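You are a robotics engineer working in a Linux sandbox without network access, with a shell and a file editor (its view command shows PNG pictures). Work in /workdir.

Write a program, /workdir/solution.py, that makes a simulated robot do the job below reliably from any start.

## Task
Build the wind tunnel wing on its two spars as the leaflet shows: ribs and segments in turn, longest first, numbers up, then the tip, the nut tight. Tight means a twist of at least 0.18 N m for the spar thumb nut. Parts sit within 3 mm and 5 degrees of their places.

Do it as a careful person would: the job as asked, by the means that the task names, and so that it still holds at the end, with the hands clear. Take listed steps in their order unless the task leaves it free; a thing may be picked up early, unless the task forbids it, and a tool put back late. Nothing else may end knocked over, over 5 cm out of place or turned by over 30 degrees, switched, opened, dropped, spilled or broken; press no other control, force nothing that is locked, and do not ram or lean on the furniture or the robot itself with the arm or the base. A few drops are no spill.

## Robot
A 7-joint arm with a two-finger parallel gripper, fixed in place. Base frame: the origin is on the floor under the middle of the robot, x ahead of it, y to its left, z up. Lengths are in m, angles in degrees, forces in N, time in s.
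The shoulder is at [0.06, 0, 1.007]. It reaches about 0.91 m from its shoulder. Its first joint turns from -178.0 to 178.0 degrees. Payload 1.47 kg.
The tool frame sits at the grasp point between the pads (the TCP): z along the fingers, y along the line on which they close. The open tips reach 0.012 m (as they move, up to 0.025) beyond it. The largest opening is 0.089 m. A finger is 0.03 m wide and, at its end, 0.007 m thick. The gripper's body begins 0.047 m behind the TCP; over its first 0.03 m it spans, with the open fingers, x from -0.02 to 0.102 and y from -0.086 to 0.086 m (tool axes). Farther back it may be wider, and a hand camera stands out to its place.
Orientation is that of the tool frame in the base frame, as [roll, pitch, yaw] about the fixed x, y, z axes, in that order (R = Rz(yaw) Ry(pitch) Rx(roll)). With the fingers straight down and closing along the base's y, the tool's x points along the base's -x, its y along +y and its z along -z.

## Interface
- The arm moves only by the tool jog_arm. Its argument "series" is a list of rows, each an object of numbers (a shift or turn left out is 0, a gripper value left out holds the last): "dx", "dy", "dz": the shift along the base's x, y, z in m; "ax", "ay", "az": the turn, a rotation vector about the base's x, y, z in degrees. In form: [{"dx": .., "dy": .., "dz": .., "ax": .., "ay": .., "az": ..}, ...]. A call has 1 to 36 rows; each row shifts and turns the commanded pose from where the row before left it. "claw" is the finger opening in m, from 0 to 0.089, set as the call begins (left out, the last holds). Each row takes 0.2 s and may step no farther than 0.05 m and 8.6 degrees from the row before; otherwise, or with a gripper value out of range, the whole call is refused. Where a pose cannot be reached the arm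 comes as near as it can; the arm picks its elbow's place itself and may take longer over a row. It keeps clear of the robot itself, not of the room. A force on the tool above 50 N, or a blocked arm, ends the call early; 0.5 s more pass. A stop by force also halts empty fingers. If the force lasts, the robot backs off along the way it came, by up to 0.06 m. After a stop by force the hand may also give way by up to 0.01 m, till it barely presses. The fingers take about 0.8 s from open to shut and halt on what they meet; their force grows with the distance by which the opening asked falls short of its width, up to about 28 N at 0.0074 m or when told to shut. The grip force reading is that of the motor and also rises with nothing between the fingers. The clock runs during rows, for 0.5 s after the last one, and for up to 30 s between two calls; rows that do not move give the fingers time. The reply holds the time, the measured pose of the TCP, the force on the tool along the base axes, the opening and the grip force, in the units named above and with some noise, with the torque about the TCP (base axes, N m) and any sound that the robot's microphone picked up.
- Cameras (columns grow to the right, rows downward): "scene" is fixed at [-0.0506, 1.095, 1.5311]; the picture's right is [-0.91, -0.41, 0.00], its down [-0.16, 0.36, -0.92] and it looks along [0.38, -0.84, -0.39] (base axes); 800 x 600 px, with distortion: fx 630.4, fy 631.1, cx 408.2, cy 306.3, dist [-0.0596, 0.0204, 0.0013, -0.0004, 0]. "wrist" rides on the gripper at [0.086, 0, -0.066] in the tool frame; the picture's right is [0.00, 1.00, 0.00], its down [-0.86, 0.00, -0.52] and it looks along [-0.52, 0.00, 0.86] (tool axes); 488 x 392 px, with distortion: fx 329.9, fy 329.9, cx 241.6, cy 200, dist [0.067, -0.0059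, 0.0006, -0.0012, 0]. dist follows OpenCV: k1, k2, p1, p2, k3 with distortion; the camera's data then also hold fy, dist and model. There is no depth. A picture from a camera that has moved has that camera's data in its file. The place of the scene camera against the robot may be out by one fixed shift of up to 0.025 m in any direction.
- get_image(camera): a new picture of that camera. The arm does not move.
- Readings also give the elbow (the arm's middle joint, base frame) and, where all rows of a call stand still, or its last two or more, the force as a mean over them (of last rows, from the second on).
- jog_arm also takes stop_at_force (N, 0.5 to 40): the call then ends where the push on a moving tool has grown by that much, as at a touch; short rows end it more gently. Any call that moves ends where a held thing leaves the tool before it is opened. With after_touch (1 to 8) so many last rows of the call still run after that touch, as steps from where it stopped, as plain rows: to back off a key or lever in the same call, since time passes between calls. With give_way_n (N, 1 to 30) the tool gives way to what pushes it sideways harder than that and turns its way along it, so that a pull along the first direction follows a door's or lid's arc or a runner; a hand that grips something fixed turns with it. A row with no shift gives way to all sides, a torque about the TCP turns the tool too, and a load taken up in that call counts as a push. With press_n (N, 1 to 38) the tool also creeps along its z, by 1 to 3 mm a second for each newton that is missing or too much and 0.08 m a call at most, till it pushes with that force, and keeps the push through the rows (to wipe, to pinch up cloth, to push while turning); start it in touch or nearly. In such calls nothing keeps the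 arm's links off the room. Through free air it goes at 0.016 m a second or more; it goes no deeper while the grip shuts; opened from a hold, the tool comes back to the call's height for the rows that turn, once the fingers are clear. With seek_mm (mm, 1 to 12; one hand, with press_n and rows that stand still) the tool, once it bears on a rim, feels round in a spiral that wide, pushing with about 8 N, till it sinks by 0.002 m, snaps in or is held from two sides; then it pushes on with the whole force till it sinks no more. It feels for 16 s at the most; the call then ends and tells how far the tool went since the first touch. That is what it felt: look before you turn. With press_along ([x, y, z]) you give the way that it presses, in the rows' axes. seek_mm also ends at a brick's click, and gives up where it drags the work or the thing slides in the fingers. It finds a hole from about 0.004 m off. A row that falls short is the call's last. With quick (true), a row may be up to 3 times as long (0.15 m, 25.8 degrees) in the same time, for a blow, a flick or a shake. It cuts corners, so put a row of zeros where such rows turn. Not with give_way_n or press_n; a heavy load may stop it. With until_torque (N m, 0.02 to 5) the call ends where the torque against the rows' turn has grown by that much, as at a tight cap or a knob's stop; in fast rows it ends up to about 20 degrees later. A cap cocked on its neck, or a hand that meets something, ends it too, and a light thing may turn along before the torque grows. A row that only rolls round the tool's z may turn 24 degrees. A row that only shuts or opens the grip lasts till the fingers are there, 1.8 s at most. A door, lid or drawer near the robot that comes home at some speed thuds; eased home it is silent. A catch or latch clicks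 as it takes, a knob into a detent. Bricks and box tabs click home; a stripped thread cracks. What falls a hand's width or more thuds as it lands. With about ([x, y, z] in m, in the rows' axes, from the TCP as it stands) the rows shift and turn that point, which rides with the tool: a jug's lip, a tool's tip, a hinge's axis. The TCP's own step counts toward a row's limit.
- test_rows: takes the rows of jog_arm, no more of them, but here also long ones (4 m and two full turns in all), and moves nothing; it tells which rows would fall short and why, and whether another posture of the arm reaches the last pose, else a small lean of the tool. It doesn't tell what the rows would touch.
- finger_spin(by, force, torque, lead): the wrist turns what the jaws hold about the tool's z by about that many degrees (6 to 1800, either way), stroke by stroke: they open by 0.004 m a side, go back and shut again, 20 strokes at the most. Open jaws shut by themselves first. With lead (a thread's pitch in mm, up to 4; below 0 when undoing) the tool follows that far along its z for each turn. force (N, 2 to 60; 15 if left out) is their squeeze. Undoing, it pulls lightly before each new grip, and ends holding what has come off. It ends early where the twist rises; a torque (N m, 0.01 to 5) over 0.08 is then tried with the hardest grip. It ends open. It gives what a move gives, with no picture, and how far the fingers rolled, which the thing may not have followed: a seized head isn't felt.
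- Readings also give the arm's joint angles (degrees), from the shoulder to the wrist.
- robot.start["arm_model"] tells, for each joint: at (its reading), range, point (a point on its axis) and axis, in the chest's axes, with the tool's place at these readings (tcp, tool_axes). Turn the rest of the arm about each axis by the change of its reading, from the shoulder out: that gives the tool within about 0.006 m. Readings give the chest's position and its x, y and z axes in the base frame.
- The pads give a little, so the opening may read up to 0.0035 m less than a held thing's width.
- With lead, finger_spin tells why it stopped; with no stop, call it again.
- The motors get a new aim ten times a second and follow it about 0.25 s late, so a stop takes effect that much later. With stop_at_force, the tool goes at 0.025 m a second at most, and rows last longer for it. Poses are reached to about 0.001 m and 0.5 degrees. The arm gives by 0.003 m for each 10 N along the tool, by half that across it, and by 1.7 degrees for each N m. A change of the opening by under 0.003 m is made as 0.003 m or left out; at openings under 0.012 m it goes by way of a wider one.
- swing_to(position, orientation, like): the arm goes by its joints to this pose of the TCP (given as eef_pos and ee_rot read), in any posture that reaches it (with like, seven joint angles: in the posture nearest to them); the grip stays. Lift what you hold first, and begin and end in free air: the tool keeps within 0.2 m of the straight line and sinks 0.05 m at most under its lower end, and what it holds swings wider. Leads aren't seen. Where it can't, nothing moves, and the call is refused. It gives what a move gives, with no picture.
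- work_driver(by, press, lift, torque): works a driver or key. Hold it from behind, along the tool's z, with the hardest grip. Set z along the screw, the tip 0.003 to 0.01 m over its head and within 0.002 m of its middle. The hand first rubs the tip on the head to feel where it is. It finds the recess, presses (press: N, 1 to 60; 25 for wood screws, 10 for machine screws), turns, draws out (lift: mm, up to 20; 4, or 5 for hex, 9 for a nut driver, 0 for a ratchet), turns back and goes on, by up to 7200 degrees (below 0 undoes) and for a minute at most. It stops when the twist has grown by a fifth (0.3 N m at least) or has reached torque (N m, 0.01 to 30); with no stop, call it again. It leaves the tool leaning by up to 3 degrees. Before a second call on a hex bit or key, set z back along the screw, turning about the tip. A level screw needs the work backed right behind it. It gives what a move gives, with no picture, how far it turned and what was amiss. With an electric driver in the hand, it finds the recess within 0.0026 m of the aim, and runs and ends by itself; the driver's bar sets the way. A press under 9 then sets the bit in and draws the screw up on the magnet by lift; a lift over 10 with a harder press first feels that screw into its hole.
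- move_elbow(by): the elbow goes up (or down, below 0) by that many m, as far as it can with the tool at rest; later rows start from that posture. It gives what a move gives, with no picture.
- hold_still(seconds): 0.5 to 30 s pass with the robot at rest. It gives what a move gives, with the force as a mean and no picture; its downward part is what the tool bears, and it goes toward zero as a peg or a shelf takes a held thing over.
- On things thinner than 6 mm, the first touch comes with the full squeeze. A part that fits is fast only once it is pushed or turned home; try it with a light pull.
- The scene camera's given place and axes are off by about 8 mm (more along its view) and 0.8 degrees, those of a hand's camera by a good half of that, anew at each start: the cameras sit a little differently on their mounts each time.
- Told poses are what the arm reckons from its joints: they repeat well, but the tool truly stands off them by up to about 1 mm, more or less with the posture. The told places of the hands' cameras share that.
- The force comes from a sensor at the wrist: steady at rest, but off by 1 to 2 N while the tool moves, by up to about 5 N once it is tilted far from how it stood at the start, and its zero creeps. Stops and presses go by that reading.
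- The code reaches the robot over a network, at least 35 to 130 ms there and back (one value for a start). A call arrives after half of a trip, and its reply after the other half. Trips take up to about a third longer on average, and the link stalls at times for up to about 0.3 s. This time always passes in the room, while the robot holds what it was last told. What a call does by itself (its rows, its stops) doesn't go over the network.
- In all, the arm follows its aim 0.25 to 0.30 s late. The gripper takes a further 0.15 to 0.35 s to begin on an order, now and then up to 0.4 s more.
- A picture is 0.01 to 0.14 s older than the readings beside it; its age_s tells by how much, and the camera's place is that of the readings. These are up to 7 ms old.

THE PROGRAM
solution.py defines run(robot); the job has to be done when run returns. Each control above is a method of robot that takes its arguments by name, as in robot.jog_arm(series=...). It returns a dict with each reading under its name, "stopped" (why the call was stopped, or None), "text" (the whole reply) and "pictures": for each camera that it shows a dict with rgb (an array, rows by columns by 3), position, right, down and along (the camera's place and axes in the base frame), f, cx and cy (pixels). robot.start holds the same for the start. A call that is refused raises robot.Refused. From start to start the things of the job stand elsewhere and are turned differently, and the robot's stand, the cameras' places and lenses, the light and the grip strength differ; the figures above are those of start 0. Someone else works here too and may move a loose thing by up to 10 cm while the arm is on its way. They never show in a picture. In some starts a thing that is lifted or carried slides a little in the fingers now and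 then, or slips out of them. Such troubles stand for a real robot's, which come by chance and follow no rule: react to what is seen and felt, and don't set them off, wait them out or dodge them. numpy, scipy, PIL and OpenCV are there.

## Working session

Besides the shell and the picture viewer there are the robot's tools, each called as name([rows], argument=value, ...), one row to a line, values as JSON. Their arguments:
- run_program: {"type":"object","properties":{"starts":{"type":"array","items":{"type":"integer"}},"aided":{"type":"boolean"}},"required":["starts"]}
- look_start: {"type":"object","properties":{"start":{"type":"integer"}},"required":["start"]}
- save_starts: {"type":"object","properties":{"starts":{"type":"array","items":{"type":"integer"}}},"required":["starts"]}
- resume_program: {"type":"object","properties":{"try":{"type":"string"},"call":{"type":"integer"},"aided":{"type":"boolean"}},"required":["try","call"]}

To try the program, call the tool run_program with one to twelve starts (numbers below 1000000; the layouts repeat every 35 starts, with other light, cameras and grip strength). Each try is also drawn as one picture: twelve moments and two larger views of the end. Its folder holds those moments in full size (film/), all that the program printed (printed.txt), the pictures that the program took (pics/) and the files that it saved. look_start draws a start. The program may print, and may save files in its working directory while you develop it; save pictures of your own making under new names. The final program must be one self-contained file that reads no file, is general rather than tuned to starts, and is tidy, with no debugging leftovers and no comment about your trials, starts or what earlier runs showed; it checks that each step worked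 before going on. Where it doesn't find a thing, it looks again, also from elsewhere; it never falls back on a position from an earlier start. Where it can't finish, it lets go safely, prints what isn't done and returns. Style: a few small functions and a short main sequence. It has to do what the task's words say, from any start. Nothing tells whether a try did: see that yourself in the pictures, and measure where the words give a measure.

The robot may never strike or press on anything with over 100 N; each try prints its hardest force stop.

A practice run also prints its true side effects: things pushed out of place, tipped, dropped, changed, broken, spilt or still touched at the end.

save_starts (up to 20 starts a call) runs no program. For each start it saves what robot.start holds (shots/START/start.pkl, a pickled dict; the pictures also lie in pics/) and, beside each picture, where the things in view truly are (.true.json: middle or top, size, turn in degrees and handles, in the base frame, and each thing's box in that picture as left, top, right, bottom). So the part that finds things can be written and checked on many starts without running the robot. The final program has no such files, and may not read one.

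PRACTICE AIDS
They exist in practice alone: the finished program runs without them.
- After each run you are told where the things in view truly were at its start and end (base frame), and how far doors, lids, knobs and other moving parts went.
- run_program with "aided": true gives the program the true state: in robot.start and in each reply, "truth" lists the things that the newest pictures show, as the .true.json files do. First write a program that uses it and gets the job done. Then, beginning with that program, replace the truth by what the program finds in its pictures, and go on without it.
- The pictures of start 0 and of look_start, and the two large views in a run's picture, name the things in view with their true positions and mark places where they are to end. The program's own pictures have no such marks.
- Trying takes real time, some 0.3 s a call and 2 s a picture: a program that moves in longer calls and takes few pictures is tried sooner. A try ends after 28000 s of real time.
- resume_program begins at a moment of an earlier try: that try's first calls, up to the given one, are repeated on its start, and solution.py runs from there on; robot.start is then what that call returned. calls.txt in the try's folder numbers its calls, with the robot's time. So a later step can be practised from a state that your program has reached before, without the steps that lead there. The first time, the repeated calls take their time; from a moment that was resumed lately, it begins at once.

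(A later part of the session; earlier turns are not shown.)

View /workdir/tmp/o.png

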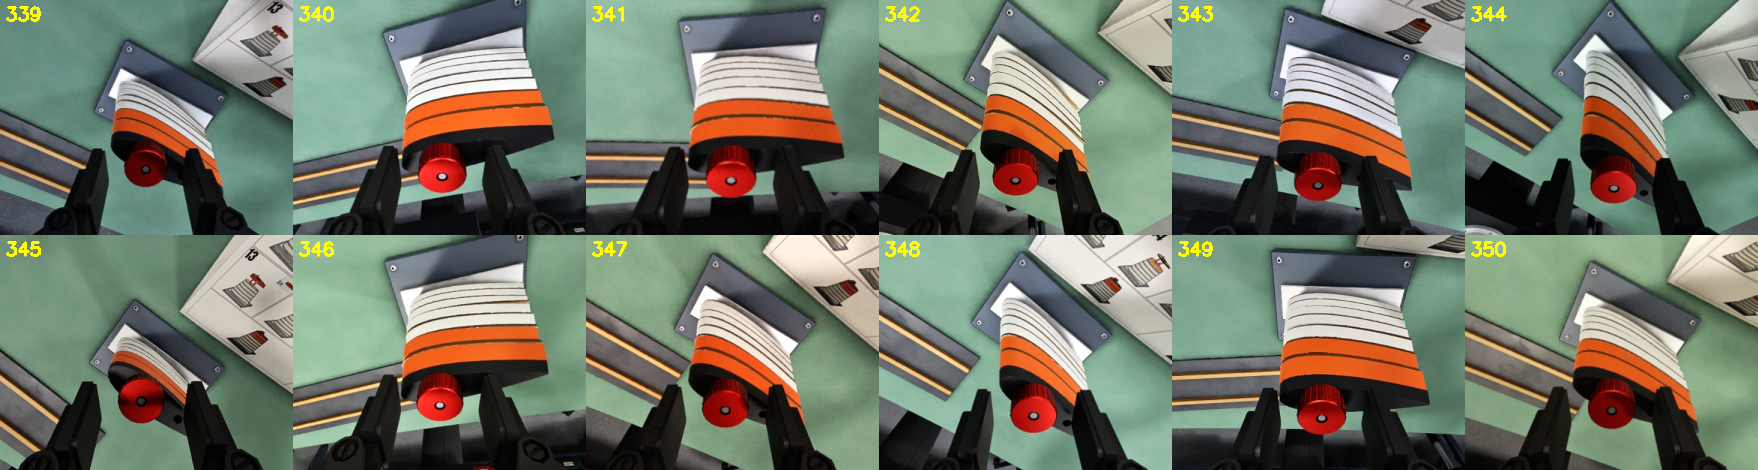

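View /workdir/runs/059_start346/film.png

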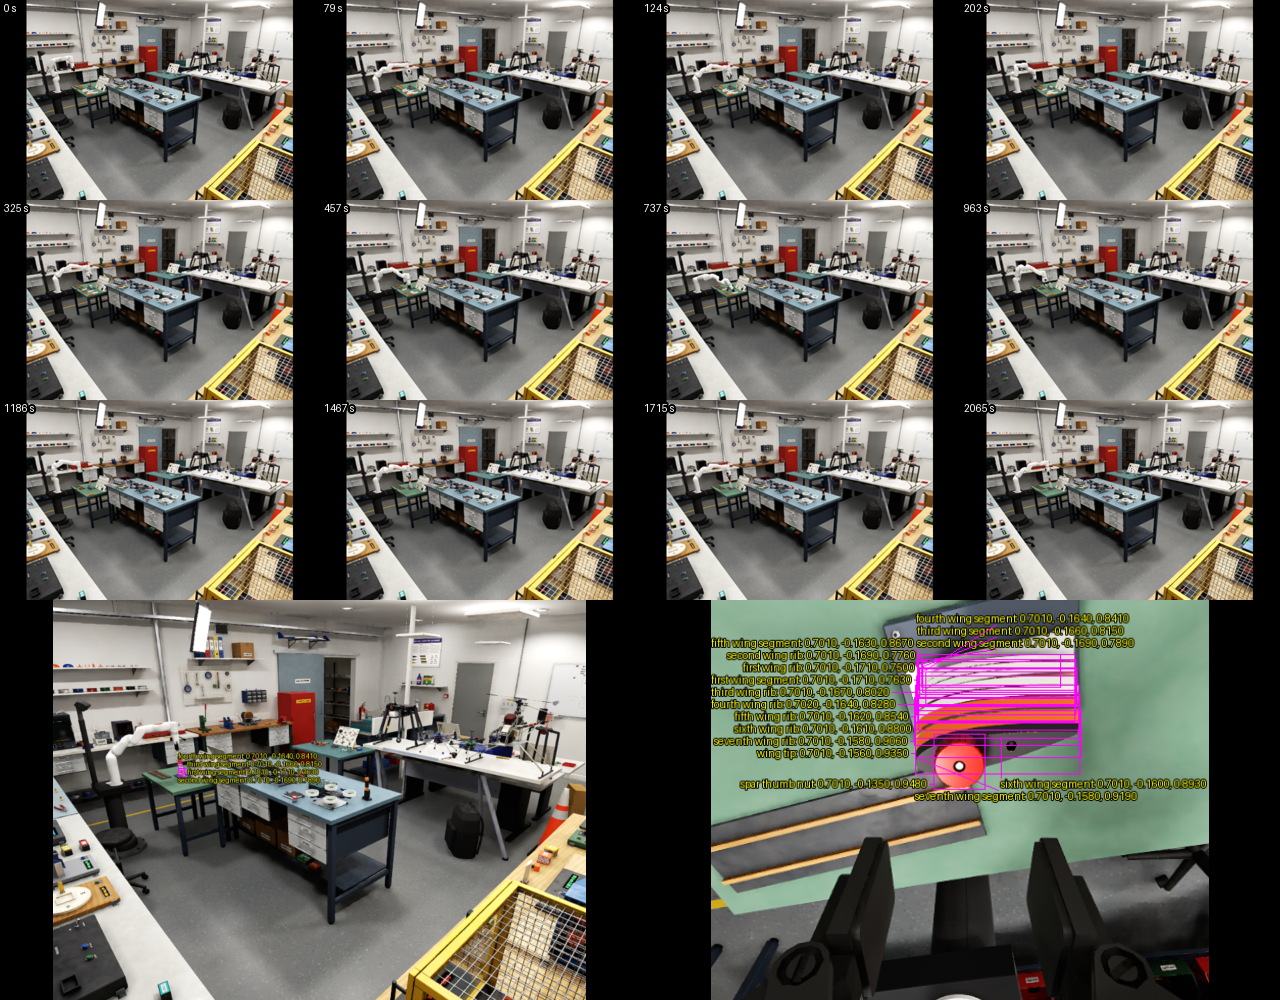

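```bash
cd /workdir && cmp solution.py tmp/final_v10.py && cmp solution.py runs/059_start350/solution.py && echo "delivered = tested"; grep -nE "open\(|pickle|truth|import os|DBG|log\(" solution.py; for d in runs/059_start*; do echo "$d: $(cat $d/printed.txt | wc -l) lines; stopped: $(grep -c -E 'Stopped|tight' $d/printed.txt)"; done; cat runs/059_start*/printed.txt | sed 's/^[^:]*: //' | sort | uniq -c
```

```text
delivered = tested
runs/059_start339: 0 lines; stopped: 0
runs/059_start340: 0 lines; stopped: 0
runs/059_start341: 0 lines; stopped: 0
runs/059_start342: 2 lines; stopped: 0
runs/059_start343: 1 lines; stopped: 0
runs/059_start344: 0 lines; stopped: 0
runs/059_start345: 3 lines; stopped: 0
runs/059_start346: 8 lines; stopped: 0
runs/059_start347: 4 lines; stopped: 0
runs/059_start348: 1 lines; stopped: 0
runs/059_start349: 2 lines; stopped: 0
runs/059_start350: 1 lines; stopped: 0
      1 it did not get over the spars
      6 it is no longer where it was
      7 it was lost or held up on the way
      8 the grip did not hold
```

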